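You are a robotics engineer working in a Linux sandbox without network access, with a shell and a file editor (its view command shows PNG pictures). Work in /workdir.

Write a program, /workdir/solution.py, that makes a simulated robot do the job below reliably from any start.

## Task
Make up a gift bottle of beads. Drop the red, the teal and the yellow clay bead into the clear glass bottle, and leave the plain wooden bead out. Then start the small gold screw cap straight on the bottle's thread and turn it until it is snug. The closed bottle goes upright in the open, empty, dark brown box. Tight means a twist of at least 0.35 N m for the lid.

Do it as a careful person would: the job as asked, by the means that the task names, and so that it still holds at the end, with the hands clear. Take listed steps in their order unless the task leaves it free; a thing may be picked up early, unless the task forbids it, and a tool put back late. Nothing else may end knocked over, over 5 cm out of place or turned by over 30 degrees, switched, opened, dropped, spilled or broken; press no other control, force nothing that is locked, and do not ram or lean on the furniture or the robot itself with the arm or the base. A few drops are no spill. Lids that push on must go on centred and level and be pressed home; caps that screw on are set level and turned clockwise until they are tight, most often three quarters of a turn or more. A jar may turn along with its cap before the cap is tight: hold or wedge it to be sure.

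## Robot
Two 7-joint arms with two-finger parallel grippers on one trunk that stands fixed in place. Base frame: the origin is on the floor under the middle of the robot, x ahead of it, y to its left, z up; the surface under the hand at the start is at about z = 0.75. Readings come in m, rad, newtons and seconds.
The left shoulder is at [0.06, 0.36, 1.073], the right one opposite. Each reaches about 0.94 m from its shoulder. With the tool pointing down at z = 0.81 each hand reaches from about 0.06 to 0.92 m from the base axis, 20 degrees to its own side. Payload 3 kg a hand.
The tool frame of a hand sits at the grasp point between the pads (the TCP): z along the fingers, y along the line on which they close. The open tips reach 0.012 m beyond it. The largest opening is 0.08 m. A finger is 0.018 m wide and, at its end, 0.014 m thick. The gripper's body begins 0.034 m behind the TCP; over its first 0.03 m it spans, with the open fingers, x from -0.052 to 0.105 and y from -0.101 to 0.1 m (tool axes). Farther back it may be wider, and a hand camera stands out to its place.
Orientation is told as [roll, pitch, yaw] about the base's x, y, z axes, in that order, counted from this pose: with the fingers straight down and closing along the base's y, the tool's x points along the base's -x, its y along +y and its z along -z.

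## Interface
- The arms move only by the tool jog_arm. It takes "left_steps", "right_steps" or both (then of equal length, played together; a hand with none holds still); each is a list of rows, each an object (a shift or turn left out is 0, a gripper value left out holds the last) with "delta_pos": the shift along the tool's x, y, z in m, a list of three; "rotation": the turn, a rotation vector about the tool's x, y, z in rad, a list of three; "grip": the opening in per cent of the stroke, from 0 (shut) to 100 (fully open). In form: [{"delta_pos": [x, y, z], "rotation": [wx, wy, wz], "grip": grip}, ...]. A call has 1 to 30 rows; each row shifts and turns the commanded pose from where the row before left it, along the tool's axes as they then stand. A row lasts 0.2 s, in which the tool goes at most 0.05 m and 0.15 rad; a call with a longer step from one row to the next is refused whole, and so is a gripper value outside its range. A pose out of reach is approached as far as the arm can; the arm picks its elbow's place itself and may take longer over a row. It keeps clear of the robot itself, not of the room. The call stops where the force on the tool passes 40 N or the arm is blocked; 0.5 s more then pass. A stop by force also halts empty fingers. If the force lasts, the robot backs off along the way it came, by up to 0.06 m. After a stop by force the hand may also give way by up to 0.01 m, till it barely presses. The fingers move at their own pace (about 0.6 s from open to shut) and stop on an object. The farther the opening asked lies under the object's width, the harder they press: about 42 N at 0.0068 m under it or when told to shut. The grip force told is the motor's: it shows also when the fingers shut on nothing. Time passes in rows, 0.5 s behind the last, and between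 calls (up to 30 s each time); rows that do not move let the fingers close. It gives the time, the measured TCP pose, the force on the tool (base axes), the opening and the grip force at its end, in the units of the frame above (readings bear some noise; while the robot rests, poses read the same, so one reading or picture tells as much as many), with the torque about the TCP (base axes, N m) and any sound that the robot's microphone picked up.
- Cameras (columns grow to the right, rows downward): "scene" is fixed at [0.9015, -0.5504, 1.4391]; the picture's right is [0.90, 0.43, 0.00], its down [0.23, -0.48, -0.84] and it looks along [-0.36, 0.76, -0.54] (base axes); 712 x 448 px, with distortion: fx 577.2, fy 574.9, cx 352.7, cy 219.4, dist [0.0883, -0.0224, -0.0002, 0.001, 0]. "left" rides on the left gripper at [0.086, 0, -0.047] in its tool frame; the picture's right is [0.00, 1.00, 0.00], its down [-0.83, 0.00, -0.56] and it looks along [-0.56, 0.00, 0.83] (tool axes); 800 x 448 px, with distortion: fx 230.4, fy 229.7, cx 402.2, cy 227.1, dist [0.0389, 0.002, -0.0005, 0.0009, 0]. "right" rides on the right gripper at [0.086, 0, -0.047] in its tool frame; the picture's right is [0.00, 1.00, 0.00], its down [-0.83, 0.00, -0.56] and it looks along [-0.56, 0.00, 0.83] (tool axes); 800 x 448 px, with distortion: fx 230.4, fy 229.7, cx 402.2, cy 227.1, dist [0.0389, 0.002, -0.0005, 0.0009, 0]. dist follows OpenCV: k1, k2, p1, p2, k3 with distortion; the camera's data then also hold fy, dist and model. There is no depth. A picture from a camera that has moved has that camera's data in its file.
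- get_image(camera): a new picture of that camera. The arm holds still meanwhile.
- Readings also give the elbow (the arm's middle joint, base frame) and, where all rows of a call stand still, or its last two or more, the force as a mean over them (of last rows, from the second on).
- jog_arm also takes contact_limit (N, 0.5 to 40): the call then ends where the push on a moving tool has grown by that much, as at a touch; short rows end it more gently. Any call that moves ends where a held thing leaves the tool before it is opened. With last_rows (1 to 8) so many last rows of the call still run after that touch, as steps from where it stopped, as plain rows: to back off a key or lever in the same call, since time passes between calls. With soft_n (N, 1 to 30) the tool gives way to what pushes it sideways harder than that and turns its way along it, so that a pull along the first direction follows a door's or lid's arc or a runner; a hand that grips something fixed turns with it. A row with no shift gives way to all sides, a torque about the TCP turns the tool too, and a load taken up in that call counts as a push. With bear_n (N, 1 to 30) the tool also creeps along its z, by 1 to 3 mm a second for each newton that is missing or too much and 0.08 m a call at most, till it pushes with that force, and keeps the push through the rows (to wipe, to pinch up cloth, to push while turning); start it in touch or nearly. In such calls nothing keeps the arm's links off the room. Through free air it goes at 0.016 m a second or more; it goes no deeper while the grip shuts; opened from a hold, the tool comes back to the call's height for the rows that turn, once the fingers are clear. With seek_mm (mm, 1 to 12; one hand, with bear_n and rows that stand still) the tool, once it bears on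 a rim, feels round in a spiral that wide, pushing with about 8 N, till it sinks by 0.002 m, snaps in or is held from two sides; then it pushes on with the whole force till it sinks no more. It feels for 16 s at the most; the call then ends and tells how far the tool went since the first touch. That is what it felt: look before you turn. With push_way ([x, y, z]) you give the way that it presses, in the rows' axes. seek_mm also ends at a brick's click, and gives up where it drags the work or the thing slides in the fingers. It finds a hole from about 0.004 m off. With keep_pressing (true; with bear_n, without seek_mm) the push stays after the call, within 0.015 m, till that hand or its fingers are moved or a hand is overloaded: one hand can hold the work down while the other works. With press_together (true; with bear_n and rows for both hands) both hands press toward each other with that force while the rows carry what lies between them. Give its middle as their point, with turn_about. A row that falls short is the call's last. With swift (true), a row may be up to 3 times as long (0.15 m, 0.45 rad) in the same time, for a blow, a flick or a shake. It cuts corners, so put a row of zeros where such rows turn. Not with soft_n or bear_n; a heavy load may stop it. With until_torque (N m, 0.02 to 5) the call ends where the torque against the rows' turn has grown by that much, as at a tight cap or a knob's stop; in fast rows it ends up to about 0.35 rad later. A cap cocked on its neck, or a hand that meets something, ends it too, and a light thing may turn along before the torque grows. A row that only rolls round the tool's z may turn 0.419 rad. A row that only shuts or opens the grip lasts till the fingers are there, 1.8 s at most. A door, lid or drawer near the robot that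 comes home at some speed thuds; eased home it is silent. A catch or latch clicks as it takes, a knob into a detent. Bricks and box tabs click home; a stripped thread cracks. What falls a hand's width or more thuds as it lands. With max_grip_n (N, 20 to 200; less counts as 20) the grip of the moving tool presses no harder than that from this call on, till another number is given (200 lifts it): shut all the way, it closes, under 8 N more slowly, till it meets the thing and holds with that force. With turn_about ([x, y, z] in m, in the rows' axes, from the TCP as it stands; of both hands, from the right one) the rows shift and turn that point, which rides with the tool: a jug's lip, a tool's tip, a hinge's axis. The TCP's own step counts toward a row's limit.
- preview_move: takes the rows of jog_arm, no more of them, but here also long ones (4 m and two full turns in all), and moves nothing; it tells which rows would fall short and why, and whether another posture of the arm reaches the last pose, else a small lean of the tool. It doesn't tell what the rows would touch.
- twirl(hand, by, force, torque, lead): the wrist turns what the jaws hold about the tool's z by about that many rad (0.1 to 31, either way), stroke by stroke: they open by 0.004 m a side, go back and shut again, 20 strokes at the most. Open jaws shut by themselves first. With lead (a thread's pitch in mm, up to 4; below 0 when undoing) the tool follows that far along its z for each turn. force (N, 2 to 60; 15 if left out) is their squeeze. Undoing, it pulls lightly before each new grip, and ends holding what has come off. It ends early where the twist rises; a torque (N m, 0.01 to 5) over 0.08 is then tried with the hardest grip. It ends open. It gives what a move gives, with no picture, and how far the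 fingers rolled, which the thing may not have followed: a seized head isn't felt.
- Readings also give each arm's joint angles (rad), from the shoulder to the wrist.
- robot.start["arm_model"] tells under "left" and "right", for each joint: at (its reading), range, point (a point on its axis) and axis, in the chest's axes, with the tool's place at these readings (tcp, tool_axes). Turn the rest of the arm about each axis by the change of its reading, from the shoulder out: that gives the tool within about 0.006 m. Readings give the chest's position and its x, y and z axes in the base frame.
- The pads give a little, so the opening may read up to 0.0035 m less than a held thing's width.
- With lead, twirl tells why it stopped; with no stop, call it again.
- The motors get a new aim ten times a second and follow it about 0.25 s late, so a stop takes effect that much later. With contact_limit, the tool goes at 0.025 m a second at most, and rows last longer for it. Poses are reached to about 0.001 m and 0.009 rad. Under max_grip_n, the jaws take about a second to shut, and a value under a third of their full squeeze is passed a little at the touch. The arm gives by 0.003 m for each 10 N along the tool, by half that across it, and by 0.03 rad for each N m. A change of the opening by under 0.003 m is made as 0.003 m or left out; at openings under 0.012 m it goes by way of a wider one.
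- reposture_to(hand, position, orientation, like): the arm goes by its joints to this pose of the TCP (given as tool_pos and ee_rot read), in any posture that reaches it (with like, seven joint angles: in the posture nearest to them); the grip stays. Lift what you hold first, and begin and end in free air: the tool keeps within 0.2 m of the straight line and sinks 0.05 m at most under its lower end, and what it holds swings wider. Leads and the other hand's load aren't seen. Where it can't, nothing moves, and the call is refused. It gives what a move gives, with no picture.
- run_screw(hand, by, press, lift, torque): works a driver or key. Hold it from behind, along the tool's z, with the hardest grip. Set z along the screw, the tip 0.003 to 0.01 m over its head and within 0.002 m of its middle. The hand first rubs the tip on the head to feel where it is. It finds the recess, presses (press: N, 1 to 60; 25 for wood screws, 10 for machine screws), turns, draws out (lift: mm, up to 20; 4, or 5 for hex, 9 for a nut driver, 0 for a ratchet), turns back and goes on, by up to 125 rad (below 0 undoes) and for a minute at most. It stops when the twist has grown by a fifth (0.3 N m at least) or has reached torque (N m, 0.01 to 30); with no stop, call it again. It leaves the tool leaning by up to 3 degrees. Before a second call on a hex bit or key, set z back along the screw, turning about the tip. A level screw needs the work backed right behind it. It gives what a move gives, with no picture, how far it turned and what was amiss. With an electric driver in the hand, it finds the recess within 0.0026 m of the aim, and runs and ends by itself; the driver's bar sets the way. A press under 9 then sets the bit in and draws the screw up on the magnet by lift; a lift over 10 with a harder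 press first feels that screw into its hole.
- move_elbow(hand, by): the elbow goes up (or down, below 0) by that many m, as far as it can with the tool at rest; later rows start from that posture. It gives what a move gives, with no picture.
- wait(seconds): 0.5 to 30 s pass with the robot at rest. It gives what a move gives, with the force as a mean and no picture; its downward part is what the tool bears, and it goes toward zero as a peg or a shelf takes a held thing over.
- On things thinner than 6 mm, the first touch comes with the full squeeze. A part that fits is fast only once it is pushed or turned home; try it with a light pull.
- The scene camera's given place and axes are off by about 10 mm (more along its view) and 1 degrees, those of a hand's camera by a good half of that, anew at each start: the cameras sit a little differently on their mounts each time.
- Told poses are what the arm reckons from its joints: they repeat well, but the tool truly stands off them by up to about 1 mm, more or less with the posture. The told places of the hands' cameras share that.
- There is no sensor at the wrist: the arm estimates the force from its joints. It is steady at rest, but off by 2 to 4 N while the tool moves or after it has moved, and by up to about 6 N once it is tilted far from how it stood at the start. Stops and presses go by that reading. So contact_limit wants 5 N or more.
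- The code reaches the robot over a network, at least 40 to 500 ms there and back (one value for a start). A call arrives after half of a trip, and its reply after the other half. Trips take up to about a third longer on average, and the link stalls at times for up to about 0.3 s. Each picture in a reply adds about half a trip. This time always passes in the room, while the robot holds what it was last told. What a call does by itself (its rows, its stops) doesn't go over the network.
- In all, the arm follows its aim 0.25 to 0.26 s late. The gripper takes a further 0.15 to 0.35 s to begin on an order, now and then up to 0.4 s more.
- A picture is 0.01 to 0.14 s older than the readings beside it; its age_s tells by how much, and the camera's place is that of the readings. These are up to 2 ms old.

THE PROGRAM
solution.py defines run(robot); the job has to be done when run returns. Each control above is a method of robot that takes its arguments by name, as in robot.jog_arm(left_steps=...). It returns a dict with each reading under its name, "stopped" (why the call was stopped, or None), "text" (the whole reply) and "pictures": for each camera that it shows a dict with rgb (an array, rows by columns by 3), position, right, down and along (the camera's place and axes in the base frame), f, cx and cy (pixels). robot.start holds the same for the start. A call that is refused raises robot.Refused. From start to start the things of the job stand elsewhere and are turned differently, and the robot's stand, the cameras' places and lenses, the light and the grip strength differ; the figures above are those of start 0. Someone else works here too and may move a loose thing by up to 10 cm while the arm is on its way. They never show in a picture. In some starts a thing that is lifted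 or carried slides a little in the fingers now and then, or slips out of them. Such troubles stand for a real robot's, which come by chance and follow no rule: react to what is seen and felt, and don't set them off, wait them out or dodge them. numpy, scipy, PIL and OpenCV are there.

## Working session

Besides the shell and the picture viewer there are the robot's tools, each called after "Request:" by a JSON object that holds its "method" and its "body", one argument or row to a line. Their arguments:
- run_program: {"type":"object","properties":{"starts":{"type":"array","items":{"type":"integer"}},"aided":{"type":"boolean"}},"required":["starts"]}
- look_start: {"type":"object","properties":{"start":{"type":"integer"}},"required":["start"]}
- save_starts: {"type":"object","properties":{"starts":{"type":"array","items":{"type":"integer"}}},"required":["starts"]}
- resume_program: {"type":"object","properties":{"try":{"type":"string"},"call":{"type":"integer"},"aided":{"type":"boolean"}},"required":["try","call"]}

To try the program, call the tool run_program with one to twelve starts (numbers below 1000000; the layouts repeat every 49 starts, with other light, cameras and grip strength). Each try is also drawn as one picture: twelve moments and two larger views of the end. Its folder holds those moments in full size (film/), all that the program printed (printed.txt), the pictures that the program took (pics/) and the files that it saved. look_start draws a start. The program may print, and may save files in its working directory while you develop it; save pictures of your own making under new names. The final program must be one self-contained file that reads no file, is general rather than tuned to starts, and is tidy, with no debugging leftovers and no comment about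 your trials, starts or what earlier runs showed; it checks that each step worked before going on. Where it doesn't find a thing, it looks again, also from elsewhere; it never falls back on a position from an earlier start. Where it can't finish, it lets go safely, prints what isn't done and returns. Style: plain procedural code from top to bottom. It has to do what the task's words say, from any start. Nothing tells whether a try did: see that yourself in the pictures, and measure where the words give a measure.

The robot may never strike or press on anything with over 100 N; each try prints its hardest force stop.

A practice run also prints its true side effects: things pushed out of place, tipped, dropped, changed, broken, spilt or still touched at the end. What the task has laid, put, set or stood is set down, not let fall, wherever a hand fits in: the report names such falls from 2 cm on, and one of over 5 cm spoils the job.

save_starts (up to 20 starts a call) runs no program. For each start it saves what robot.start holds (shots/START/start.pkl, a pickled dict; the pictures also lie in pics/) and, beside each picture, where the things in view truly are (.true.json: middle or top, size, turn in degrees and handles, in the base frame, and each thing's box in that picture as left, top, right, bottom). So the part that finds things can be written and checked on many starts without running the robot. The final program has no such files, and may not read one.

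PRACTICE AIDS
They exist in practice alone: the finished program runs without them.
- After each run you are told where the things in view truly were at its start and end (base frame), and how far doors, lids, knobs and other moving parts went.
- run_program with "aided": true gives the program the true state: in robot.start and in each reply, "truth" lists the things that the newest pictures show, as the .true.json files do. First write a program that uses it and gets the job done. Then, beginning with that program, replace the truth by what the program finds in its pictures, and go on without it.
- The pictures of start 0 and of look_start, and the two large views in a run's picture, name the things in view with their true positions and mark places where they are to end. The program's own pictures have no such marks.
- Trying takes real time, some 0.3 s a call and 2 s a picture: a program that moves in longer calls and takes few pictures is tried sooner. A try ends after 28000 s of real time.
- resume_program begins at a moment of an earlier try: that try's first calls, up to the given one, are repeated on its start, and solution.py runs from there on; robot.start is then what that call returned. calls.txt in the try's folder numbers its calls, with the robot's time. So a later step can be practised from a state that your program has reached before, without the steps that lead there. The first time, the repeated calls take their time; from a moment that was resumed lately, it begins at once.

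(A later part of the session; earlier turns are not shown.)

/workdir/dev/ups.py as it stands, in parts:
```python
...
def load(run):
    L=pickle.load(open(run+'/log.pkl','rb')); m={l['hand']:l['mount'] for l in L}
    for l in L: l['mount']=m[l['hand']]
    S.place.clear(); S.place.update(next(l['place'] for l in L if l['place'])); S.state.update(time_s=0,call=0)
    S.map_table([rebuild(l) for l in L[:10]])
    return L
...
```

```bash
cd /workdir && sed -n 420,800p dev/src.py
```

```text
    ray = view["eye"] - grid.mean((0, 1))
    wider = np.hypot(1, ray @ side / ray[2])
    score = 0
    for along, across, angle in ((0.064, 0.008, 0), (0.064, 0.024, 0), (0.05, 0.033, 1.57),
                                 (0.015, 0.033, 1.57), (-0.018, 0.033, 1.57),
                                 (-0.031, 0.029, 2.2), (-0.04, 0.022, 2.2)):
        for axes in (np.array([foot, side]), np.array([foot, -side])):
            step = contrast(view, grid + [along, across * wider] @ axes, width * heading(angle) @ axes)
            score = score - np.tanh(step[..., 2] / 0.15)
    return score / 14


def find_fallen_bottle(view, low, high):
    grid = plane(low, high, 0.003, TABLE + 0.033)
    glass = likeness(sample(view, grid), GLASS) * (room_at(grid) > 0)
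    point, share = peak(view, grid, ring_mean(glass, 0, 0.028, 0.003))
    found, score = fit_outline(view, glass_match, point, 0, [
        (0.036, 0.003, np.pi, 37, 0.007), (0.006, 0.001, 0.12, 9, 0.004)])
    return found, min(2 * share, 1) * score


def find(view, name, near=None, size=0.14):
    """The best match for that thing, as (x, y, z, yaw), and how good it is."""
    low, high = ZONE if near is None else (near[:2] - size, near[:2] + size)
    if name in BEADS:
        return find_bead(view, low, high, BEADS[name])
    finders = {"bottle": find_bottle, "closed bottle": find_closed_bottle, "box": find_box,
               "fallen bottle": find_fallen_bottle, "cap": find_cap, "upturned cap": find_upturned_cap}
    return finders[name](view, low, high)


def spot(view, name):
    """Looks for a thing at its known place, then round about; notes where it is."""
    for size, least in ((0.016, 0.8 * SURE[name]), (0.14, SURE[name])):
        found, score = find(view, name, place[name], size)
        if score > least:
            moved = np.linalg.norm(found[:2] - place[name][:2])  #D
            place[name] = found[[0, 1, 3]]
            note("see", name, place[name], "s %.2f d %.1f" % (score, moved * 1e3), true_of(name))  #D
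            return True
    note("MISS", name, "%.2f" % score)  #D
    return False


def survey_views(robot, hand, shift=0.0):
    park(robot, other(hand))
    open_to(robot, hand, 0.08)
    for x, y, z, yaw in SURVEY:
        if travel(robot, hand, np.array([x + shift, y * SIDE[hand], z, yaw * SIDE[hand], 0])):
            yield take_view(robot, hand)


def agreeing(views, name):
    """The largest group of sightings at one place, each as (view, ray in the camera, find)."""
    sightings = [(view, *find(view, name)) for view in views]
    sightings = [one for one in sightings if one[2] > SURE[name]]
    groups = [[b for b in sightings if np.linalg.norm(a[1][:2] - b[1][:2]) < 0.03] for a in sightings]
    group = max(groups, key=lambda group: sum(one[2] for one in group), default=[])
    return [(view, (found[:3] - view["eye"]) @ view["axes"], found) for view, found, _ in group]


def landing(view, ray, found):
    """Where a sighting's ray meets the thing's height, and the weight that this deserves."""
    way = view["axes"] @ ray
    length = np.linalg.norm(way)
    point = view["eye"] + way * (found[2] - view["eye"][2]) / way[2]
    return point[:2], (way[2] / length) ** 2 / (0.002 * length)


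def position(track):
    points, weights = map(np.array, zip(*[landing(*one) for one in track]))
    return np.r_[np.average(points, 0, weights ** 2), track[weights.argmax()][2][3]]


def mount_misfit(offsets, views, tracks):
    for view in views:
        set_mount(view, offsets[:6] if view["hand"] == "left" else offsets[6:])
    misfit = [offsets / np.tile([0.005] * 3 + [0.01] * 3, 2)]
    for track in tracks.values():
        means = []
        for hand in SIDE:
            landings = [landing(*one) for one in track if one[0]["hand"] == hand]
            if landings:
                points, weights = map(np.array, zip(*landings))
                means.append(np.average(points, 0, weights ** 2))
                misfit.append(((points - means[-1]) * weights[:, None]).ravel())
        if len(means) == 2:
            misfit.append((means[0] - means[1]) / 0.0013)
    return np.concatenate(misfit)


def map_table(views):
    """Finds the table's front edge and whatever lies on it besides the things of the job."""
    grid = plane(ZONE[0] - 0.06, ZONE[1] + 0.06, CELL, TABLE + 0.006)
    layers = []
    for view in views:
        if "bottle" in place:
            blank_bottle(view, place["bottle"][:2], TABLE)
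        layers.append(np.where(steepness(view, grid)[..., None] > 0.5, sample(view, grid), np.nan))
    tone = np.nanmedian(layers, 0)
    floor = np.nanmedian(tone[:80, :, 1], 1) > 0.1
    table["edge"] = grid[np.flatnonzero(floor).max(initial=0), 0, 0]
    tone = np.nan_to_num(tone).astype(np.float32)
    tone[grid[..., 0] < table["edge"] + 0.012] = 0
    ground = (cv2.medianBlur(np.clip(128 + 100 * tone, 0, 255).astype(np.uint8), 61) - 128.0) / 100
    busy = np.linalg.norm((cv2.GaussianBlur(tone, (0, 0), 1) - ground) / [0.4, 0.07, 0.08], axis=2) > 1.3
    for name in place:
        busy &= distance_to(name, grid) > (0.02 if name in ("box", "cap") else 0.01)
    busy = cv2.morphologyEx(busy.astype(np.uint8), cv2.MORPH_OPEN, np.ones((5, 5), np.uint8))
    table["room"] = cv2.distanceTransform(1 - busy, cv2.DIST_L2, 5) * CELL
    cv2.imwrite("map.png", np.vstack([np.clip(128 + 150 * tone, 0, 255), np.dstack([np.clip(table["room"] * 4000, 0, 255)] * 3)]).astype("u1"))  #D


def survey(robot):
    """Finds all things, and how the cameras sit from how their pictures agree on them."""
    views = []
    for shift in (0.0, 0.05):
        for hand in SIDE:
            views += survey_views(robot, hand, shift)
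        tracks = {name: agreeing(views, name) for name in ("bottle", "cap", "box", *BEADS)}
        offsets = least_squares(mount_misfit, np.r_[mount["left"], mount["right"]], loss="soft_l1",
                                x_scale=0.005, args=(views, tracks)).x
        mount.update(left=offsets[:6], right=offsets[6:])
        misfit = mount_misfit(offsets, views, tracks)  #D
        note("survey", {n[:4]: len(t) for n, t in tracks.items()}, (offsets * 1e3).round(1), "rms %.2f" % misfit.std())  #D
        for view in views:
            set_mount(view, mount[view["hand"]])
        if all(len(track) > 1 for track in tracks.values()):
            break
    place.update({name: position(track) for name, track in tracks.items() if track})
    map_table(views)
    note("edge", float(table["edge"]))  #D


def search(robot, name):
    """Looks over the whole table for a thing; tells its name, or what it is called if upset."""
    place.pop(name, None)
    views = []
    for shift, least in ((0.0, 2), (0.05, 1)):
        for hand in SIDE:
            views += survey_views(robot, hand, shift)
        for form in filter(None, (name, UPSET.get(name))):
            track = agreeing(views, form)
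            if len(track) >= least:
                place[form] = position(track)
                note("found", form, place[form], len(track), true_of(form))  #D
                return form
    raise RuntimeError(f"the {name} is nowhere to be seen")


# ---------------------------------------------------------------- planning

def shoulder(hand):
    return np.array([0.06, 0.36 * SIDE[hand], 1.073])


def distance_from(hand, xy):
    return np.linalg.norm(xy[..., :2] - shoulder(hand)[:2], axis=-1)


def bearing(hand, xy):
    return np.arctan2(xy[1] - shoulder(hand)[1], xy[0] - shoulder(hand)[0])


def in_reach(hand, goal):
    """Whether the wrist stays well within the arm's length, and its last joint within its range."""
    fingers = tool_axes(*goal[3:])[:, 2]
    flange = goal[:3] - 0.21 * fingers - shoulder(hand)
    stretch = np.hypot(flange @ fingers, np.linalg.norm(np.cross(flange, fingers)) - 0.088)
    return stretch < 0.7 and -1.8 < (bearing(hand, goal) - goal[3]) * SIDE[hand] < 3.35


def distance_to(name, points):
    """How far points lie beside a thing on the table."""
    along, offset = heading(place[name][2]), points[..., :2] - place[name][:2]
    beyond = np.abs(offset @ np.array([along, [-along[1], along[0]]]).T) - SHAPE[name][:2]
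    return np.linalg.norm(np.maximum(beyond, 0), axis=-1) - SHAPE[name][2]


def room_at(points):
    cells = np.round((points[..., :2] - (ZONE[0] - 0.06)) / CELL).astype(int)
    cells = np.clip(cells, 0, np.array(table["room"].shape) - 1)
    return table["room"][cells[..., 0], cells[..., 1]]


def hand_points(gap, yaw, lean):
    """Points on the fingers, the gripper's body and the wrist, from the TCP in the base's axes."""
    fingers = [(x, side * (gap / 2 + y), z) for side in (1, -1) for x in (-0.009, 0.009)
               for y, z in ((0, 0.012), (0.014, 0.012), (0.017, 0), (0.024, -0.017))]
    body = [(x, y, z) for x in np.linspace(-0.052, 0.105, 9) for y in np.linspace(-0.1, 0.1, 11)
            for z in (-0.034, -0.09)]
    wrist = [point + [0, 0, z] for point in 0.052 * spokes(8) for z in (-0.13, -0.17, -0.21, -0.25)]
    return np.array(fingers + body + wrist) @ tool_axes(yaw, lean).T


def crowding(points, ignore):
    """0 where the points keep well clear of all things, 1 or more where they touch one."""
    height = points[..., 2] - TABLE
    gaps = [(np.maximum(room_at(points), height - 0.008), 0.015, 1),
            (np.maximum(table["edge"] + 0.39 - points[..., 0], height - 0.25), 0.02, 2)]
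    for name in place.keys() - set(ignore):
        gap = np.maximum(distance_to(name, points), height - SHAPE[name][3])
        gaps.append((gap, 0.025, 6) if "bottle" in name else (gap, 0.015, 2))
    return sum(weight * np.maximum(1 - gap.min(-1) / margin, 0) ** 2 for gap, margin, weight in gaps)


def poses_over(hand, xy, z):
    """For each yaw, the pose at that point which leans least and is still in reach."""
    for turn in np.arange(-4, 9.1, 0.25) * np.pi / 8:
        yaw = bearing(hand, xy) - SIDE[hand] * turn
        for lean in np.arange(0, 0.61, 0.05) * np.sign(np.cos(turn)):
            goal = np.array([xy[0], xy[1], z + 0.005 * abs(lean), yaw, lean])
            if in_reach(hand, goal) and in_reach(hand, at_height(goal, HOVER)):
                yield goal
                break


def grasp_cost(hand, goal, name):
    points = goal[:3] + hand_points(GRASP[name][1], *goal[3:])
    too_low = points[16:, 2].min() < TABLE + 0.012
    return (crowding(points, [name]) + 20 * too_low + 3 * abs(goal[4])
            + 0.08 * abs(goal[3] - bearing(hand, goal)) + 2 * distance_from(hand, goal))


def plan_grasp(name, hands=tuple(SIDE)):
    choices = [(hand, goal) for hand in hands
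               for goal in poses_over(hand, place[name], TABLE + GRASP[name][0])]
    if not choices:
        raise RuntimeError(f"the {name} is out of reach")
    return min(choices, key=lambda choice: grasp_cost(*choice, name))


def level_pose(hand, xy, z, way):
    """A hand that lies level with its camera up, the fingers pointing that way."""
    return np.r_[xy[:2], z, way + np.pi * SIDE[hand], 0.03 - np.pi / 2]


def plan_hold(hand, xy, ignore=("bottle", "cap", *BEADS)):
    """The level pose round a bottle's body that has most room on its way in, and its crowding."""
    choices = []
    for swing in (0.8, 0.68, 0.92, 0.55, 1.05):
        way = bearing(hand, xy) - swing * SIDE[hand]
        goal = level_pose(hand, xy[:2] - 0.002 * heading(way), TABLE + 0.0535, way)
        points = goal[:3] + hand_points(0.08, *goal[3:])
        points = np.vstack([points, points + np.r_[0.03 * heading(goal[3]), 0]])
        choices.append((crowding(points, ignore), goal))
        if choices[-1][0] == 0:
            break
    return min(choices, key=lambda choice: choice[0])


def free_ground(name, points):
    """How much room that thing would have round it at each of these points."""
    gaps = [room_at(points)] + [distance_to(rest, points) for rest in place if rest != name]
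    return np.min(gaps, 0) - SHAPE[name][2]


def way_is_free(name, xy):
    return free_ground(name, np.linspace(place[name][:2], xy[:2], 60)).min() > 0.004


def spot_cost(name, xy):
    """How poor a place is for the bottle or the cap: too far for a hand, or too near other things."""
    stretch = max(distance_from(hand, xy) for hand in (SIDE if name == "bottle" else ["left"]))
    cost = (max(stretch - 0.755, 0) / 0.015) ** 2
    for rest in (["cap", *BEADS] if name == "bottle" else ["bottle"]):
        if rest in place:
            wanted = 0.135 if rest in BEADS else 0.16
            cost += (max(wanted - np.linalg.norm(place[rest][:2] - xy), 0) / 0.025) ** 2
    return cost + (2 * plan_hold("right", xy)[0] if name == "bottle" else 0)


def free_spots(name, hands):
    """Places for that thing which these hands reach, with a cost for tight room or a near edge."""
    low, high = (table["edge"] + 0.055, -0.22), (table["edge"] + 0.25, 0.125)
    points = plane(low, high, 0.015, 0)[..., :2].reshape(-1, 2)
    return [(xy, 20 * max(0.03 - room, 0) + 5 * max(table["edge"] + 0.15 - xy[0], 0))
            for xy, room in zip(points, free_ground(name, points))
            if room > 0.012 and all(distance_from(hand, xy) < 0.755 for hand in hands)]


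def cheapest(choices):
    if not choices:
        raise RuntimeError("there is no room left on the table")
    return min(choices, key=lambda choice: choice[0])[1]


def better_spot(name):
    """A free place that is clearly better than the one where the thing stands, or None."""
    staying = spot_cost(name, place[name][:2]) - 1
    if staying <= 0:
        return None
    return cheapest([(staying, None)] + [
        (cost + spot_cost(name, xy) + 0.5 * np.linalg.norm(xy - place[name][:2])
         + 0.6 * (not way_is_free(name, xy)), xy) for xy, cost in free_spots(name, ["left"])])


# ---------------------------------------------------------------- handling

def look_from(robot, hand, goal, name):
    """Looks for a thing from above its place, then from higher up and from the sides."""
    for ahead, up in ((0, 0), (0, 0.08), (-0.08, 0.08), (0.06, 0.08)):
        above = at_height(goal, HOVER + up) + np.r_[ahead * heading(goal[3]), 0, 0, 0]
        if up == 0 or in_reach(hand, above):
            travel(robot, hand, above)
            if spot(take_view(robot, hand), name):
                return True
    return False


def still_there(robot, hand, name):
    """A last look at a thing from where the hand stands."""
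    before = place[name]
    return spot(take_view(robot, hand), name) and np.linalg.norm(place[name][:2] - before[:2]) < 0.006


def come_over(robot, hand, goal, name):
    """Brings an empty hand over a thing; tells whether the thing is where it was thought to be."""
    park(robot, other(hand))
    open_to(robot, hand, GRASP.get(name, (0, 0.08))[1])
    before = place[name]
    if not look_from(robot, hand, goal, name):
        recover(robot, name)
        return False
    return np.linalg.norm(place[name][:2] - before[:2]) < 0.008


def grasp(robot, hand, goal, name):
    """Comes down on a thing and grips it; where that fails, opens and goes up again."""
    if reach(robot, hand, at_height(goal, HOVER)) and feel(robot, hand, goal) < 0.004:
        shut(robot, hand, GRASP[name][3])
        note("grasp", name, hand, goal, "gap", state[hand + "_finger_gap"], "F", state[hand + "_grasp_force"])  #D
        if holds(hand, name):
            held[hand] = (name, goal)
            return True
    note("GRASP FAILED", name, pose(hand), state["stopped"])  #D
    release(robot, hand, GRASP[name][1])
    return False


def release(robot, hand, gap):
    open_to(robot, hand, gap)
    here = pose(hand)
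    move(robot, hand, at_height(here, max(here[2], HOVER)), pace=0.02)


def set_down(robot, hand, goal):
    """Lowers what the hand holds till it stands, and lets go."""
    if hand in held:
        feel(robot, hand, at_height(goal, goal[2] - 0.003), limit=6)
        note("set down", goal, pose(hand), state["stopped"])  #D
    release(robot, hand, min(state[hand + "_finger_gap"] + 0.02, 0.08))


def put_back(robot, hand):
    """Returns what a hand still holds to where it was taken, and leaves the hand open and clear."""
    taken = held[hand][1] if hand in held else pose(hand)
    height = HOVER if taken[2] < RIM - 0.05 else max(pose(hand)[2], taken[2] + 0.038)
    move(robot, hand, at_height(pose(hand), height), pace=0.015)
    reach(robot, hand, at_height(taken, height), pace=0.015)
    set_down(robot, hand, taken)


def leave_bottle(robot, hand):
    """Opens a hand if it lies level, draws it back and sets it upright again."""
    here = pose(hand)
    if here[4] < -1:
        open_to(robot, hand, 0.08)
        back = here + np.r_[0.035 * heading(here[3]), 0.003, 0, 0]
        move(robot, hand, back, pace=0.01)
        move(robot, hand, at_height(back + np.r_[0.06 * heading(here[3]), 0, 0, 0], 1.0), pace=0.03)
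        park(robot, hand)


def make_room(robot, name):
    """Moves the bottle or the cap to where both can be worked on, if it doesn't stand there."""
    for _ in range(5):
        xy = better_spot(name)
        if xy is None:
            return
        hand, goal = plan_grasp(name)
```

```bash
cd /workdir && sed -n 800,1250p dev/src.py
```

```text
        hand, goal = plan_grasp(name)
        if not come_over(robot, hand, goal, name):
            continue
        goal[:2] = place[name][:2]
        there = np.r_[xy, goal[2:]]
        lift = goal[2] + (0.008 if way_is_free(name, xy) else 0.038)
        note("shift", name, "to", xy, "lift", lift - goal[2])  #D
        if not grasp(robot, hand, goal, name):
            continue
        if move(robot, hand, at_height(goal, lift), pace=0.01):
            reach(robot, hand, at_height(there, lift), pace=0.015)
        there[:2] = place[name][:2] = pose(hand)[:2]
        set_down(robot, hand, there)
        come_over(robot, hand, there, name)


# ---------------------------------------------------------------- mishaps

def take_upset(robot, hand, goal, name):
    park(robot, other(hand))
    open_to(robot, hand, GRASP[name][1])
    return travel(robot, hand, at_height(goal, HOVER)) and grasp(robot, hand, goal, name)


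def stand_up(robot):
    """Takes a fallen bottle by its middle, tips the hand level and sets the bottle on its foot."""
    name = "fallen bottle"
    choices = [(hand, np.r_[place[name][:2], TABLE + GRASP[name][0], place[name][2] + turn, 0])
               for hand in SIDE for turn in (0, 2 * np.pi, -2 * np.pi)]
    choices = [(grasp_cost(*choice, name), choice) for choice in choices if in_reach(*choice)]
    if not choices:
        raise RuntimeError("the bottle has fallen over out of reach")
    hand, goal = cheapest(choices)
    if not take_upset(robot, hand, goal, name):
        return
    del place[name]
    xy = cheapest([(cost + spot_cost("bottle", xy) + 5 * plan_hold(hand, xy, [])[0], xy)
                   for xy, cost in free_spots("bottle", SIDE)])
    goal = plan_hold(hand, xy, [])[1]
    note("stand at", goal)  #D
    if (travel(robot, hand, np.r_[xy, HOVER, goal[3] / 4, 0], pace=0.02)
            and reach(robot, hand, at_height(goal, HOVER)) and reach(robot, hand, at_height(goal, 0.84))):
        feel(robot, hand, goal, limit=6)
        note("stood", pose(hand), state["stopped"])  #D
    open_to(robot, hand, 0.08)
    leave_bottle(robot, hand)


def roll(robot, hand, angle):
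    return jog(robot, hand, [{"rotation": [0, 0, angle / 6]}] * 6)


def slide(robot, hand, length):
    return jog(robot, hand, [{"delta_pos": [0, 0, length / 8]}] * 8, contact_limit=10)


def turn_over(robot):
    """Passes an upturned cap from one hand to the other, which sets it down right way up."""
    giver, goal = plan_grasp("upturned cap")
    taker = other(giver)
    if not take_upset(robot, giver, goal, "upturned cap"):
        return
    del place["upturned cap"]
    for hand, back in ((giver, 0), (taker, 0.075)):
        goal = level_pose(hand, (table["edge"] + 0.14, back * SIDE[hand]), 1.02, -SIDE[hand] * np.pi / 2)
        travel(robot, hand, np.r_[goal[0], 0.2 * SIDE[hand], goal[2:4], -np.pi / 2], pace=0.03)
        reach(robot, hand, np.r_[goal[:4], -np.pi / 2])
    open_to(robot, taker, 0.06)
    roll(robot, taker, SIDE[taker] * np.pi / 2)
    note("facing", state["left_tool_pos"], state["right_tool_pos"], state["left_joint angles"], state["right_joint angles"])  #D
    if holds(giver, "cap") and slide(robot, taker, 0.06):
        shut(robot, taker)
    note("handed", state["left_tool_pos"], state["right_tool_pos"], state[taker + "_finger_gap"], state[taker + "_ft_force"], state["stopped"])  #D
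    if holds(taker, "cap") or not holds(giver, "cap"):
        open_to(robot, giver, 0.06)
    slide(robot, giver, -0.06)
    roll(robot, taker, -SIDE[taker] * np.pi / 2)
    hand = giver if giver in held else taker
    park(robot, other(hand))
    place["cap"] = np.r_[cheapest([(cost + spot_cost("cap", xy), xy)
                                   for xy, cost in free_spots("cap", SIDE)]), 0]
    held[hand] = ("cap", plan_grasp("cap", [hand])[1])
    reach(robot, hand, at_height(held[hand][1], HOVER))
    put_back(robot, hand)


def recover(robot, name):
    """Finds a thing that isn't where it was, and sets it right if it has fallen over."""
    for attempt in range(4):
        form = search(robot, name)
        if form == name:
            break
        (stand_up if form == "fallen bottle" else turn_over)(robot)
        place.pop(form, None)
    else:
        raise RuntimeError(f"the {name} couldn't be set upright")
    if attempt and name == "bottle":
        for bead in BEADS:
            if bead not in place and not is_inside(robot, bead):
                search(robot, bead)


# ---------------------------------------------------------------- the beads

def shows_inside(view, name):
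    """Whether the bead's colour, paled by the glass, shows at the foot of the bottle."""
    grid = patch(place["bottle"], 0.034, 0.001, TABLE + 0.014)
    _, red, blue = cv2.split(np.nan_to_num(sample(view, grid)))
    tint = red + 0.3 * blue               # about 0 for bare glass and its highlights
    like = {"red bead": tint > 0.13, "teal bead": (tint < -0.15) & (blue > 0.35),
            "yellow bead": (tint < -0.08) & (blue < 0.3)}[name]
    share = ring_mean(like.astype(np.float32), 0, 0.006, 0.001)[distance_to("bottle", grid) < -0.006].max()
    note("inside", name, "%.2f" % share)  #D
    return share > 0.4


def drop_in(robot, hand, name):
    """Carries a gripped bead over the bottle's mouth and lets it go; tells whether it got there."""
    taken = held[hand][1]
    offset = tool_axes(*taken[3:]).T @ [0, 0, TABLE + 0.008 - taken[2]]
    for _ in range(4):
        goal = min(poses_over(hand, place["bottle"], RIM + 0.015), default=None,
                   key=lambda goal: 10 * abs(goal[4]) + abs(goal[3]))
        if goal is None:
            return False
        travel(robot, hand, at_height(goal, HOVER), pace=0.03)
        if hand not in held or not look_from(robot, hand, goal, "bottle"):
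            return False
        if np.linalg.norm(place["bottle"][:2] - goal[:2]) < 0.008:
            goal[:2] = place["bottle"][:2] - (tool_axes(*goal[3:]) @ offset)[:2]
            if (reach(robot, hand, at_height(goal, HOVER)) and feel(robot, hand, goal) < 0.003
                    and hand in held and still_there(robot, hand, "bottle")):
                release(robot, hand, GRASP[name][1])
                return True
    return False


def is_inside(robot, name):
    """Looks into the bottle from up to three sides."""
    hand = min(SIDE, key=lambda hand: np.linalg.norm(pose(hand)[:2] - place["bottle"][:2]))
    for yaw in (0, 1, -1):
        goal = min(poses_over(hand, place["bottle"], HOVER), default=None,
                   key=lambda goal: abs(goal[3] - yaw))
        if goal is not None and travel(robot, hand, goal):
            view = take_view(robot, hand)
            if spot(view, "bottle") and shows_inside(view, name):
                return True
    return False


def add_bead(robot, name):
    for _ in range(8):
        make_room(robot, "bottle")
        hand, goal = plan_grasp(name)
        seen = come_over(robot, hand, goal, name)
        if distance_to("bottle", place[name]) > 0:
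            goal[:2] = place[name][:2]
            if not seen or not grasp(robot, hand, goal, name):
                continue
            if not drop_in(robot, hand, name):
                put_back(robot, hand)
                come_over(robot, *plan_grasp("bottle"), "bottle")
        if is_inside(robot, name):
            del place[name]
            return
    raise RuntimeError(f"the {name} didn't get into the bottle")


def fill_bottle(robot):
    """Adds each bead that lies on the table."""
    for name in list(BEADS) * 2:
        if name in place:
            add_bead(robot, name)


# ---------------------------------------------------------------- the cap

def hold_bottle(robot):
    """Takes the bottle's body in the right hand, from the side, so that it can't turn."""
    goal = plan_hold("right", place["bottle"][:2])[1]
    back = goal + np.r_[0.03 * heading(goal[3]), 0, 0, 0]
    open_to(robot, "right", 0.08)
    move(robot, "right", at_height(pose("right"), 1.0))
    if not (reach(robot, "right", at_height(back, 0.97)) and reach(robot, "right", at_height(back, 0.86))
            and still_there(robot, "right", "bottle")
            and feel(robot, "right", back) < 0.004 and feel(robot, "right", goal) < 0.004):
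        note("HOLD FAILED", pose("right"), goal, state["stopped"])  #D
        return False
    shut(robot, "right")
    note("hold", goal, pose("right"), state["right_finger_gap"], state["right_grasp_force"])  #D
    return abs(state["right_finger_gap"] - 0.065) < 0.004


def take_cap(robot):
    """Centres the cap with a first grip, then takes it with a second one across that."""
    upright = [goal for goal in poses_over("left", place["cap"], TABLE + GRASP["cap"][0]) if goal[4] == 0]
    pairs = list(zip(upright, upright[16:]))
    if not pairs:
        return False
    second, first = min(pairs, key=lambda pair: sum(grasp_cost("left", goal, "cap") for goal in pair))
    if not come_over(robot, "left", first, "cap"):
        return False
    first[:2] = second[:2] = place["cap"][:2]
    if not grasp(robot, "left", first, "cap"):
        return False
    second[:2] = pose("left")[:2]
    release(robot, "left", GRASP["cap"][1])
    return grasp(robot, "left", second, "cap")


def turn_cap(robot, angle, limit):
    """Turns clockwise, pressing lightly; tells whether the twist rose by the limit."""
    for part in (angle / 2, angle / 2):
        last_yaw["left"] = pose("left")[3] - part / 2
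        rows = [{"rotation": [0, 0, part / 24]}] * 24
        ran = jog(robot, "left", rows, bear_n=8, until_torque=limit)
        note("turn", pose("left"), state["left_ft_force"], twist(), state["left_finger_gap"], state["stopped"])  #D
        if not ran:
            return True
    return False


def twist():
    """The twist on the cap as the hands feel it; the resting hand feels it better."""
    return 0.3 * state["left_ft_torque"][2] - 0.7 * state["right_ft_torque"][2]


def regrip(robot, goal):
    open_to(robot, "left", 0.052)
    move(robot, "left", at_height(pose("left"), goal[2] + 0.004))
    reach(robot, "left", at_height(goal, goal[2] + 0.004))
    reach(robot, "left", goal)
    shut(robot, "left")


def tighten(robot):
    """Turns in small steps up to the twist aimed at and lets go; tells the highest twist."""
    before, twists = twist(), []
    for step in range(24):
        jog(robot, "left", [{"rotation": [0, 0, 0.04]}, {}, {}])
        twists.append(twist() - before)
        if twists[-1] > TWIST or (step > 6 and twists[-1] < 0.1):
            break
    loaded = twist()  #D
    open_to(robot, "left", 0.052)
    note("tighten", np.round(twists, 2), "shed %.2f" % (loaded - twist()), pose("left")[2])  #D
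    return max(twists)


def screw_on(robot):
    """Sets the held cap on the held bottle and turns it tight; tells whether that worked."""
    xy = place["bottle"][:2]
    above = np.r_[xy, HOVER, pose("right")[3] + 1.9, 0]
    travel(robot, "left", above, pace=0.03)
    if "left" not in held or not look_from(robot, "left", above, "bottle"):
        return False
    goal = np.r_[place["bottle"][:2], RIM + 0.003, bearing("left", xy) + 1.6, 0]
    if not reach(robot, "left", at_height(goal, HOVER)):
        return False
    feel(robot, "left", goal, limit=6)
    touch = pose("left")
    note("touch", touch, state["stopped"], state["left_finger_gap"])  #D
    if "left" not in held:
        return False
    if touch[2] > RIM + 0.0115:
        jog(robot, "left", [{}] * 3, bear_n=10, seek_mm=4)
        note("seek", pose("left"), (pose("left") - touch)[:3] * 1e3, state["stopped"], state["left_ft_force"])  #D
        if touch[2] - pose("left")[2] < 0.004 and pose("left")[2] > RIM + 0.0115:
            return False
    goal[:2] = (goal[:2] + pose("left")[:2]) / 2
    for _ in range(6):
        risen = turn_cap(robot, 4.8, 0.25)
        regrip(robot, at_height(goal, RIM + 0.0035))
        if risen:
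            if tighten(robot) > TWIST - 0.1:
                return True
            regrip(robot, at_height(goal, RIM + 0.0035))
    return False


def close_bottle(robot):
    for _ in range(8):
        fill_bottle(robot)
        make_room(robot, "bottle")
        make_room(robot, "cap")
        hand, goal = plan_grasp("bottle", ["right"])
        if not come_over(robot, hand, goal, "bottle") or place.keys() & BEADS or not take_cap(robot):
            continue
        taken = held["left"][1]
        travel(robot, "left", at_height(taken, HOVER), pace=0.03)
        aside = np.r_[place["bottle"][:2] + 0.2 * heading(1.6), HOVER, 0, 0]
        travel(robot, "left", aside, pace=0.03)
        closed = "left" in held and hold_bottle(robot) and screw_on(robot)
        put_back(robot, "left")
        travel(robot, "left", aside)
        leave_bottle(robot, "right")
        if closed:
            del place["cap"]
            place["closed bottle"] = place.pop("bottle")
            return
    raise RuntimeError("the cap didn't go on tight")


# ---------------------------------------------------------------- the box

def box_is_under(robot, foot):
    """Whether the near part of the box's rim shows in its place, round the bottle in the hand."""
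    view = take_view(robot, "left")
    blank_bottle(view, pose("left")[:2], foot)
    found, score = fit_outline(view, box_match, np.r_[place["box"][:2], TABLE + 0.029],
                               place["box"][2], [(0.008, 0.0005, 0, 1, 0.003)])
    note("box under", (found[:2] - place["box"][:2]) * 1e3, score)  #D
    return score > 0.2 and np.linalg.norm(found[:2] - place["box"][:2]) < 0.007


def lower_into_box(robot, there, lift):
    """Lowers the bottle; where its foot meets the rim, tries a little to either side."""
    for shift in (0, 0.003, -0.003, 0.006, -0.006):
        goal = there + np.r_[shift * heading(place["box"][2] + np.pi / 2), 0, 0, 0]
        if not (move(robot, "left", at_height(pose("left"), lift), pace=0.01)
                and reach(robot, "left", at_height(goal, lift), pace=0.02)
                and "left" in held and (shift or box_is_under(robot, TABLE + 0.04))):
            return False
        feel(robot, "left", at_height(goal, there[2] - 0.002), limit=6)
        note("box down", shift, pose("left") - goal, state["stopped"])  #D
        if pose("left")[2] < there[2] + 0.014:
            release(robot, "left", 0.066)
            return True
    return False


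def is_boxed(robot, there):
    """Whether the cap shows at its full height over the middle of the box."""
    if not look_from(robot, "left", np.r_[place["closed bottle"][:2], there[2:]], "closed bottle"):
        return False
    return distance_to("box", place["closed bottle"]) == 0 and box_is_under(robot, TABLE)


def box_bottle(robot):
    name = "closed bottle"
    for _ in range(6):
        choices = [goal for goal in poses_over("left", place["box"], TABLE + GRASP[name][0])
                   if in_reach("left", np.r_[place[name][:2], goal[2:]])]
        if not choices:
            raise RuntimeError("the box is out of reach")
        there = min(choices, key=lambda goal: 5 * abs(goal[4]) + 0.1 * abs(goal[3])
                    + abs(np.sin(goal[3] - place["box"][2])))
        goal = np.r_[place[name][:2], there[2:]]
        if not come_over(robot, "left", there, "box") or not come_over(robot, "left", goal, name):
            continue
        there[:2], goal[:2] = place["box"][:2], place[name][:2]
        if not grasp(robot, "left", goal, name):
            continue
        if lower_into_box(robot, there, goal[2] + 0.04):
            place[name][:2] = pose("left")[:2]
        else:
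            put_back(robot, "left")
        if is_boxed(robot, there):
            return
    raise RuntimeError("the bottle didn't get into the box")


# ---------------------------------------------------------------- the job

def run(robot):
    warnings.filterwarnings("ignore", "All-NaN slice")
    robot = Recorder(robot)  #D
    state.update(robot.start)
    try:
        survey(robot)
        for name in ("box", "cap", *BEADS, "bottle"):
            if name not in place:
                recover(robot, name)
        fill_bottle(robot)
        close_bottle(robot)
        box_bottle(robot)
        print("done")
    except (RuntimeError, robot.Refused) as trouble:
        print("not done:", trouble)
        for hand in list(held):
            put_back(robot, hand)
        for hand in SIDE:
            leave_bottle(robot, hand)
    finally:  #D
        pickle.dump(LOG, open("log.pkl", "wb"))  #D
        pickle.dump(robot.replies, open("replies.pkl", "wb"))  #D
    for hand in SIDE:
        park(robot, hand)
```

```bash
cd /workdir && ls runs | tail -12 && cat dev/n.sh dev/s.sh && grep -n -B6 -A6 "GRASP FAILED" runs/030_start10/notes.txt | cut -c1-220
```

```text
026_start0
027_start5
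028_start1
029_start5
030_start10
030_start11
030_start12
030_start4
030_start6
030_start7
030_start8
030_start9
#!/bin/bash
# n.sh run [from_time]
grep -v -E " see | grasp (red|teal|yel)|inside .* (1.00|0.9)| edge | held (red|teal|yel)" runs/$1/notes.txt | awk -v t=${2:-0} '$1>=t' | sed -E 's/stopped in row ([0-9]+) \((left|right) hand\): (.{22}).*/stop\1:\3/; s/, / /g' | cut -c1-170
#!/bin/bash
for r in "$@"; do echo "== $r"; grep -E "STOP|SHORT|FAILED|LOST|MISS|found|seek|tighten|stood|handed|d [1-9][0-9]+\.|box down 0\.|box down -|inside .* 0\.[0-6]" $r/notes.txt | sed -E 's/stopped in row ([0-9]+) \((left|right) hand\): (.{22}).*/stop\1:\3/; s/, / /g; s/tighten \[.* ([0-9.]+ [0-9.]+)\]/tighten ..\1/' | cut -c1-130; done
4-  69 #43 shift bottle to [0.563, -0.025] lift 0.008
5-  75 #46 grasp bottle left [0.555, 0.047, 0.872, -0.5638, 0.0] gap 0.033 F 43.1
6-  80 #51 set down [0.5633, -0.0245, 0.872, -0.5638, 0.0] [0.5635, -0.0241, 0.8717, -0.569, -0.0] stopped in row 2 (left hand): the force on the tool changed by as much as was asked; the commanded pose now li
7-  87 #58 see bottle [0.5637, -0.0237, 0.0] s 0.48 d 0.9 err [-0.3, 0.3]
8- 102 #66 see red bead [0.6362, -0.1353, 0.0] s 0.95 d 0.6 err [0.2, 0.7]
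9- 113 #68 grasp red bead right [0.6362, -0.1353, 0.7645, 1.5491, 0.0] gap 0.0 F 8.7
10: 113 #68 GRASP FAILED red bead [0.6363, -0.1352, 0.7649, 1.55, 0.004] None
11- 118 #72 see red bead [0.5614, -0.0935, 0.0] s 0.93 d 85.7 err [0.4, 0.5]
12- 124 #77 see bottle [0.5647, -0.0243, 0.0] s 0.54 d 1.2 err [0.7, -0.3]
13- 124 #77 shift bottle to [0.683, -0.055] lift 0.008
14- 130 #80 grasp bottle right [0.5647, -0.0243, 0.872, 0.5887, 0.0] gap 0.0336 F 43.6
15- 136 #85 set down [0.6833, -0.0552, 0.872, 0.5887, 0.0] [0.6834, -0.0546, 0.8713, 0.588, -0.003] None
16- 142 #90 see bottle [0.6835, -0.0568, 0.0] s 0.50 d 1.6 err [0.5, 0.2]
--
20- 161 #100 see bottle [0.6841, -0.0564, 0.0] s 0.52 d 0.7 err [1.1, 0.6]
21- 163 #102 held red bead ([0.3, -1.4, 7.0], 0)
22- 163 #102 see bottle [0.6831, -0.056, 0.0] s 0.45 d 1.1 err [0.1, 1.0]
23- 168 #107 see bottle [0.6839, -0.056, 0.0] s 0.52 d 0.8 err [0.9, 1.0]
24- 168 #107 inside red bead 1.00
25- 171 #111 see teal bead [0.8059, -0.1618, 0.0] s 0.98 d 0.3 err [-0.1, 0.2]
26: 182 #115 GRASP FAILED teal bead [0.8073, -0.1614, 0.7684, -0.426, -0.002] None
27- 187 #120 see teal bead [0.8062, -0.1617, 0.0] s 0.98 d 0.3 err [0.2, 0.3]
28- 198 #123 grasp teal bead right [0.8062, -0.1617, 0.7645, -0.4275, 0.0] gap 0.0198 F 17.3
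29- 206 #131 held teal bead ([1.0, -1.2, 7.3], 0)
30- 206 #131 see bottle [0.6831, -0.0562, 0.0] s 0.52 d 0.8 err [0.1, 0.8]
31- 208 #133 held teal bead ([0.4, -1.1, 7.1], 0)
32- 208 #133 see bottle [0.6831, -0.0568, 0.0] s 0.41 d 0.6 err [0.1, 0.2]
```

```bash
cd /workdir && cat runs/030_start9/notes.txt | cut -c1-200 | sed -n 1,140p
```

```text
  41 #36 survey {'bott': 7, 'cap': 9, 'box': 5, 'red ': 6, 'teal': 9, 'yell': 5} [-5.4, 3.5, 6.7, -1.8, 4.1, 7.6, -2.8, -1.7, 6.2, 4.4, 2.4, 3.8] rms 0.38
  41 #36 edge 0.508
  68 #41 see bottle [0.7836, 0.0679, 0.0] s 0.52 d 61.3 err [-0.4, -2.1]
  70 #44 see bottle [0.783, 0.0699, 0.0] s 0.50 d 2.1 err [-0.0, -0.1]
  70 #44 shift bottle to [0.578, -0.16] lift 0.008
  77 #49 grasp bottle left [0.783, 0.0699, 0.872, -0.3837, 0.0] gap 0.0341 F 28.3
  85 #54 set down [0.5779, -0.1606, 0.872, -0.3837, 0.0] [0.5783, -0.1609, 0.8756, -0.377, -0.001] stopped in row 2 (left hand): the force on the tool changed by as much as was asked; the commanded po
  89 #58 see bottle [0.5771, -0.161, 0.0] s 0.50 d 0.9 err [0.1, 0.0]
  93 #62 see red bead [0.541, -0.0334, 0.0] s 0.97 d 0.8 err [-0.0, -1.4]
 103 #64 grasp red bead left [0.541, -0.0334, 0.7645, -0.6852, 0.0] gap 0.0195 F 16.6
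 112 #72 held red bead ([0.7, 0.5, 7.0], 0)
 112 #72 see bottle [0.5775, -0.1616, 0.0] s 0.49 d 0.7 err [0.5, -0.6]
 115 #75 held red bead ([0.9, 0.1, 7.0], 0)
 115 #75 see bottle [0.5779, -0.161, 0.0] s 0.49 d 0.7 err [0.9, 0.0]
 118 #79 see bottle [0.5773, -0.1616, 0.0] s 0.49 d 0.8 err [0.3, -0.6]
 118 #79 inside red bead 1.00
 131 #87 see teal bead [0.7481, -0.0455, 0.0] s 0.98 d 0.9 err [-0.9, -0.5]
 143 #92 grasp teal bead right [0.7481, -0.0455, 0.7645, 0.4275, 0.0] gap 0.02 F 16.9
 149 #97 held teal bead ([-1.5, 0.1, 7.9], 0)
 149 #97 see bottle [0.5769, -0.1612, 0.0] s 0.49 d 0.6 err [-0.1, -0.2]
 152 #100 held teal bead ([-1.7, -0.1, 7.5], 0)
 152 #100 see bottle [0.5767, -0.1612, 0.0] s 0.40 d 0.2 err [-0.3, -0.2]
 155 #104 see bottle [0.5763, -0.1612, 0.0] s 0.50 d 0.4 err [-0.7, -0.2]
 155 #104 inside teal bead 1.00
 158 #106 see yellow bead [0.7176, -0.4058, 0.0] s 0.97 d 1.7 err [-0.4, -0.8]
 168 #109 grasp yellow bead right [0.7176, -0.4058, 0.7645, -0.0721, 0.0] gap 0.02 F 18.9
 173 #113 held yellow bead ([-0.6, 0.6, 7.0], 0)
 173 #113 see bottle [0.5767, -0.1614, 0.0] s 0.51 d 0.4 err [-0.3, -0.4]
 175 #115 held yellow bead ([-0.1, 0.4, 6.3], 0)
 175 #115 see bottle [0.5771, -0.1614, 0.0] s 0.40 d 0.4 err [0.1, -0.4]
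 180 #121 see bottle [0.5765, -0.1612, 0.0] s 0.50 d 0.6 err [-0.5, -0.2]
 180 #121 inside yellow bead 0.96
 184 #125 see bottle [0.5767, -0.1616, 0.0] s 0.50 d 0.4 err [-0.3, -0.6]
 195 #133 see cap [0.67, 0.0488, 0.0] s 0.70 d 0.7 err [-0.0, -1.2]
 206 #137 grasp cap left [0.67, 0.0488, 0.7655, -0.4708, 0.0] gap 0.0385 F 27.8
 222 #142 grasp cap left [0.6706, 0.0487, 0.7655, 1.1, 0.0] gap 0.039 F 27.9
 226 #144 STOP left stopped in row 8 (left hand): the held thing left the tool; the commanded pose is now the measured one
 226 #144 LOST cap [0.5708, 0.0379, 0.93, -0.0, 0.0]
 240 #156 see bottle [0.5767, -0.1614, 0.0] s 0.50 d 0.2 err [-0.3, -0.4]
 250 #163 MISS cap 0.32
 253 #167 MISS cap 0.31
 255 #169 MISS cap 0.29
 258 #173 MISS cap 0.27
 295 #207 found upturned cap [0.586, 0.0939, 0.0] 7 err [-1.0, -1.1]
 321 #215 grasp upturned cap left [0.586, 0.0939, 0.7655, -0.4683, 0.0] gap 0.039 F 28.2
 342 #227 facing [0.6482, -0.0002, 1.0202] [0.648, -0.075, 1.0192] [0.183, 0.515, 0.115, 1.871, 1.745, 1.333, 0.733] [-0.04, 0.485, 0.213, 1.934, 1.614, 1.398, -0.853]
 346 #229 handed [0.6481, -0.0004, 1.0205] [0.6481, -0.0152, 1.019] 0.0387 [2.0, -1.4, 6.6] None
 371 #238 set down [0.668, -0.025, 0.7655, 0.7981, 0.0] [0.6683, -0.0249, 0.7654, 0.796, 0.0] stopped in row 28 (right hand): the force on the tool changed by as much as was asked; the commanded pose 
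 420 #281 found cap [0.6671, -0.0246, 0.0] 8 err [-0.9, -0.6]
 426 #284 see bottle [0.5771, -0.1614, 0.0] s 0.50 d 0.4 err [0.1, -0.4]
 434 #290 see cap [0.6681, -0.0251, 0.0] s 0.76 d 1.1 err [0.1, -1.1]
 445 #294 grasp cap left [0.6681, -0.0251, 0.7655, -0.5647, 0.0] gap 0.039 F 28.0
 461 #299 grasp cap left [0.6676, -0.0257, 0.7655, 1.0061, 0.0] gap 0.0385 F 27.5
 464 #302 STOP left stopped in row 1 (left hand): the held thing left the tool; the commanded pose is now the measured one
 464 #302 LOST cap [0.6681, -0.026, 0.9296, 1.009, -0.0]
 479 #314 see bottle [0.5769, -0.1614, 0.0] s 0.50 d 0.2 err [-0.1, -0.4]
 490 #321 MISS cap 0.34
 491 #323 MISS cap 0.32
 492 #325 MISS cap 0.38
 532 #360 found upturned cap [0.6508, -0.0524, 0.0] 7 err [-1.2, -1.4]
 562 #369 grasp upturned cap left [0.6508, -0.0524, 0.7655, -1.5911, 0.0] gap 0.0387 F 27.6
 569 #373 SHORT left [0.648, 0.2, 1.02, 1.5708, -1.5708] [0.6462, 0.0487, 0.9657, -0.3343, -0.618] [0.49, 1.136, -0.099, 0.511, 0.161, 2.11, 0.127]
 571 #376 SHORT left [0.648, 0.0, 1.02, 1.5708, -1.5708] [0.6442, 0.0494, 0.9659, -0.312, -0.628] [0.476, 1.126, -0.068, 0.531, 0.152, 2.11, 0.152]
 583 #384 facing [0.6446, 0.049, 0.9658] [0.6476, -0.0757, 1.0196] [0.475, 1.145, -0.066, 0.494, 0.152, 2.126, 0.155] [-0.569, 0.653, 0.838, 1.941, 1.367, 1.126, -0.836]
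 585 #385 handed [0.6468, 0.0526, 0.9659] [0.6482, -0.0609, 1.0189] 0.0598 [0.1, -2.3, 6.7] stopped in row 4 (right hand): the force on the tool changed by as much as was asked (hand on the other arm)
 588 #387 STOP right stopped in row 6 (left hand): the force on the tool passed its limit at 47 N (the readings are from after the 
 604 #393 set down [0.668, -0.025, 0.7655, -0.5645, 0.0] [0.6681, -0.0252, 0.7639, -0.566, 0.002] None
 653 #435 found upturned cap [0.6666, -0.0255, 0.0] 6 err [-0.4, -1.5]
 674 #441 grasp upturned cap right [0.6666, -0.0255, 0.7655, 0.8967, 0.0] gap 0.039 F 27.9
 694 #452 facing [0.6489, 0.075, 1.0195] [0.6483, 0.0002, 1.0206] [0.281, 0.482, -0.154, 1.932, 1.724, 1.529, -0.84] [-0.527, 0.801, 1.0, 1.871, 1.332, 0.904, 0.744]
 699 #454 handed [0.6487, 0.0153, 1.02] [0.6482, 0.0002, 1.0204] 0.0385 [1.2, -0.1, 1.6] None
 705 #457 STOP left stopped in row 6 (left hand): the held thing left the tool; the commanded pose is now the measured one
 715 #461 LOST cap [0.6672, -0.0247, 0.9304, -0.567, -0.007]
 765 #507 found cap [0.6419, 0.1313, 0.0] 8 err [-0.1, -0.7]
 772 #512 see bottle [0.5767, -0.1612, 0.0] s 0.50 d 0.3 err [-0.3, -0.2]
 785 #520 see cap [0.6424, 0.1305, 0.0] s 0.71 d 0.9 err [0.4, -1.5]
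 796 #523 grasp cap left [0.6424, 0.1305, 0.7655, -0.3745, 0.0] gap 0.0385 F 27.8
 813 #530 grasp cap left [0.643, 0.1306, 0.7655, 1.1963, 0.0] gap 0.0387 F 27.9
 829 #541 see bottle [0.5775, -0.1624, 0.0] s 0.41 d 1.4 err [0.5, -1.4]
 835 #544 hold [0.5759, -0.163, 0.8035, -1.9743, -1.5408] [0.5753, -0.1634, 0.8033, -1.972, -1.5451] 0.0634 28.0
 840 #550 held cap ([1.5, -0.3, 7.7], 0)
 840 #550 see bottle [0.5767, -0.1614, 0.0] s 0.48 d 1.3 err [0.7, -1.4]
 846 #554 touch [0.5772, -0.1615, 0.8932, 0.81, 0.002] stopped in row 8 (left hand): the force on the tool changed by as much as was asked; the commanded pose now li 0.0387
 851 #555 seek [0.5771, -0.1593, 0.8838, 0.81, 0.005] [-0.1, 2.2, -9.4] stopped in row 3 (left hand): it sank and bears again, or is held from two sides; the commanded pose is now th [1.0, 0.8, 0.1]
 859 #556 turn [0.5771, -0.1606, 0.8826, -1.4, -0.005] [0.5, 0.5, 2.1] -0.277 0.0387 stopped in row 24 (left hand): the torque grew by the amount asked; the commanded pose is now the measured one
 879 #571 tighten [0.06, 0.07, 0.06, 0.08, 0.05, 0.07, 0.08, 0.05] shed 0.01 0.8822
 893 #580 turn [0.5766, -0.1605, 0.8799, -1.035, 0.003] [1.8, 1.1, 0.7] -0.506 0.0385 stopped in row 20 (left hand): the torque grew by the amount asked; the commanded pose is now the measured one
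 915 #598 tighten [0.3, 0.34, 0.39, 0.43, 0.46, 0.52, 0.55, 0.62] shed 0.67 0.8812
 937 #614 see box [0.5851, 0.2788, 1.6208] s 0.61 d 0.2 err [0.1, -1.2]
 942 #617 see closed bottle [0.5752, -0.1619, 0.0] s 0.65 d 1.6 err [-1.8, -1.9]
 948 #620 grasp closed bottle left [0.5752, -0.1619, 0.874, -1.528, 0.0] gap 0.0395 F 28.0
 955 #624 held closed bottle ([2.2, 0.5, 59.8], 1)
 955 #624 box under [2.0, -0.5] 0.2829
 958 #625 box down 0 [0.0009, 0.0002, 0.0022, -0.0061, -0.002] stopped in row 7 (left hand): the force on the tool changed by as much as was asked; the commanded pose now li
 960 #628 see closed bottle [0.5877, 0.2784, 0.0] s 0.76 d 1.8 err [-0.3, -2.6]
 960 #629 box under [-2.5, -1.5] 0.3026
```

```bash
cd /workdir && python - <<'E'
import pickle
R=pickle.load(open('runs/030_start10/replies.pkl','rb'))
for i in (114,115,116,122):
    print(i,R[i][0],R[i][1]['text'][:900].replace('\n',' | '))
    print()
E
sed -n 112,125p runs/030_start10/calls.txt | cut -c1-200
```

```text
114 jog_arm time_s: 174.3 | left_tool_pos: [0.4501, 0.4003, 1.1003] | left_ee_rot: [0.002, -0.002, -0.003] | left_ft_force: [0.6, 1.2, 0.0] | left_ft_torque: [-0.02, 0.09, 0.03] | left_finger_gap: 0.0662 | left_grasp_force: 0.3 | left_joint angles: [-0.035, -0.504, -0.061, 2.498, -0.033, 1.147, -0.077] | left_elbow: [-0.0211, 0.3621, 1.3891] | right_tool_pos: [0.8064, -0.1615, 0.9308] | right_ee_rot: [-0.005, -0.004, -0.426] | right_ft_force: [-1.0, -1.7, 1.3] | right_ft_torque: [-0.07, 0.03, 0.02] | right_finger_gap: 0.0358 | right_grasp_force: 0.0 | right_joint angles: [0.36, 0.897, -0.164, 1.068, 0.131, 1.187, 0.634] | right_elbow: [0.344, -0.268, 1.2059] | right joints allow a turn about the tool's z of: [1.571, -4.538] | chest position: [-0.0001, -0.0, 1.0731] | chest axes: [[1.0, 0.0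, 0.0], [0.0, 1.0, 0.0], [0.0, 0.0, 1.0]]

115 jog_arm time_s: 181.7 | left_tool_pos: [0.4498, 0.4003, 1.1004] | left_ee_rot: [0.002, -0.002, -0.003] | left_ft_force: [0.7, 1.3, -0.1] | left_ft_torque: [-0.03, 0.1, 0.03] | left_finger_gap: 0.0662 | left_grasp_force: 0.0 | left_joint angles: [-0.035, -0.504, -0.061, 2.498, -0.033, 1.147, -0.077] | left_elbow: [-0.0211, 0.3621, 1.3891] | right_tool_pos: [0.8073, -0.1614, 0.7684] | right_ee_rot: [0.011, 0.002, -0.426] | right_ft_force: [-1.8, -0.6, 5.8] | right_ft_torque: [0.0, -0.15, -0.04] | right_finger_gap: 0.0358 | right_grasp_force: 0.0 | right_joint angles: [0.333, 1.155, -0.127, 1.028, 0.154, 0.963, 0.62] | right_elbow: [0.368, -0.2641, 1.126] | right joints allow a turn about the tool's z of: [1.571, -4.538] | chest position: [-0.0003, -0.0, 1.0731] | chest axes: [[1.0, 0.0, 0.0002], [0.0, 1.0, 0.0], [-0.0002, 0.0, 1.0]]

116 jog_arm time_s: 184.2 | left_tool_pos: [0.4501, 0.4003, 1.1003] | left_ee_rot: [0.002, -0.002, -0.003] | left_ft_force: [0.7, 1.0, -0.4] | left_ft_torque: [-0.02, 0.1, 0.03] | left_finger_gap: 0.0662 | left_grasp_force: 0.1 | left_joint angles: [-0.035, -0.504, -0.061, 2.498, -0.033, 1.147, -0.077] | left_elbow: [-0.0211, 0.3621, 1.3891] | right_tool_pos: [0.8075, -0.1609, 0.9267] | right_ee_rot: [-0.003, 0.003, -0.426] | right_ft_force: [-0.1, -0.1, -0.8] | right_ft_torque: [0.0, 0.02, -0.08] | right_finger_gap: 0.0358 | right_grasp_force: 0.0 | right_joint angles: [0.347, 0.911, -0.147, 1.051, 0.124, 1.192, 0.637] | right_elbow: [0.3461, -0.2691, 1.2021] | right joints allow a turn about the tool's z of: [1.571, -4.538] | chest position: [0.0, -0.0, 1.0731] | chest axes: [[1.0, 0.0, -0.0001], [0.0, 1.0, 0.0], [0.0001, 0.0, 1.0]]

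122 jog_arm time_s: 195.4 | left_tool_pos: [0.45, 0.4003, 1.1003] | left_ee_rot: [0.002, -0.002, -0.003] | left_ft_force: [0.4, 0.8, -0.3] | left_ft_torque: [0.0, 0.1, 0.02] | left_finger_gap: 0.0662 | left_grasp_force: 0.1 | left_joint angles: [-0.035, -0.504, -0.061, 2.498, -0.033, 1.147, -0.077] | left_elbow: [-0.0211, 0.3621, 1.3891] | right_tool_pos: [0.8067, -0.1624, 0.765] | right_ee_rot: [-0.002, -0.002, -0.427] | right_ft_force: [-0.6, -0.7, 1.7] | right_ft_torque: [0.06, 0.04, 0.02] | right_finger_gap: 0.0358 | right_grasp_force: 0.1 | right_joint angles: [0.332, 1.162, -0.124, 1.023, 0.134, 0.963, 0.634] | right_elbow: [0.3681, -0.2639, 1.1241] | right joints allow a turn about the tool's z of: [1.571, -4.538] | chest position: [-0.0001, -0.0, 1.0731] | chest axes: [[1.0, 0.0, 0.0], [0.0, 1.0, 0.0], [0.0, 0.0, 1.0]]

112 172.5 s jog_arm
113 173.4 s jog_arm
114 174.3 s jog_arm
115 181.7 s jog_arm
116 184.2 s jog_arm
117 185.1 s jog_arm
118 186.0 s jog_arm
119 186.9 s jog_arm
120 187.0 s get_image
121 188.0 s jog_arm
122 195.4 s jog_arm
123 197.7 s jog_arm
124 199.6 s jog_arm
125 201.6 s jog_arm
```

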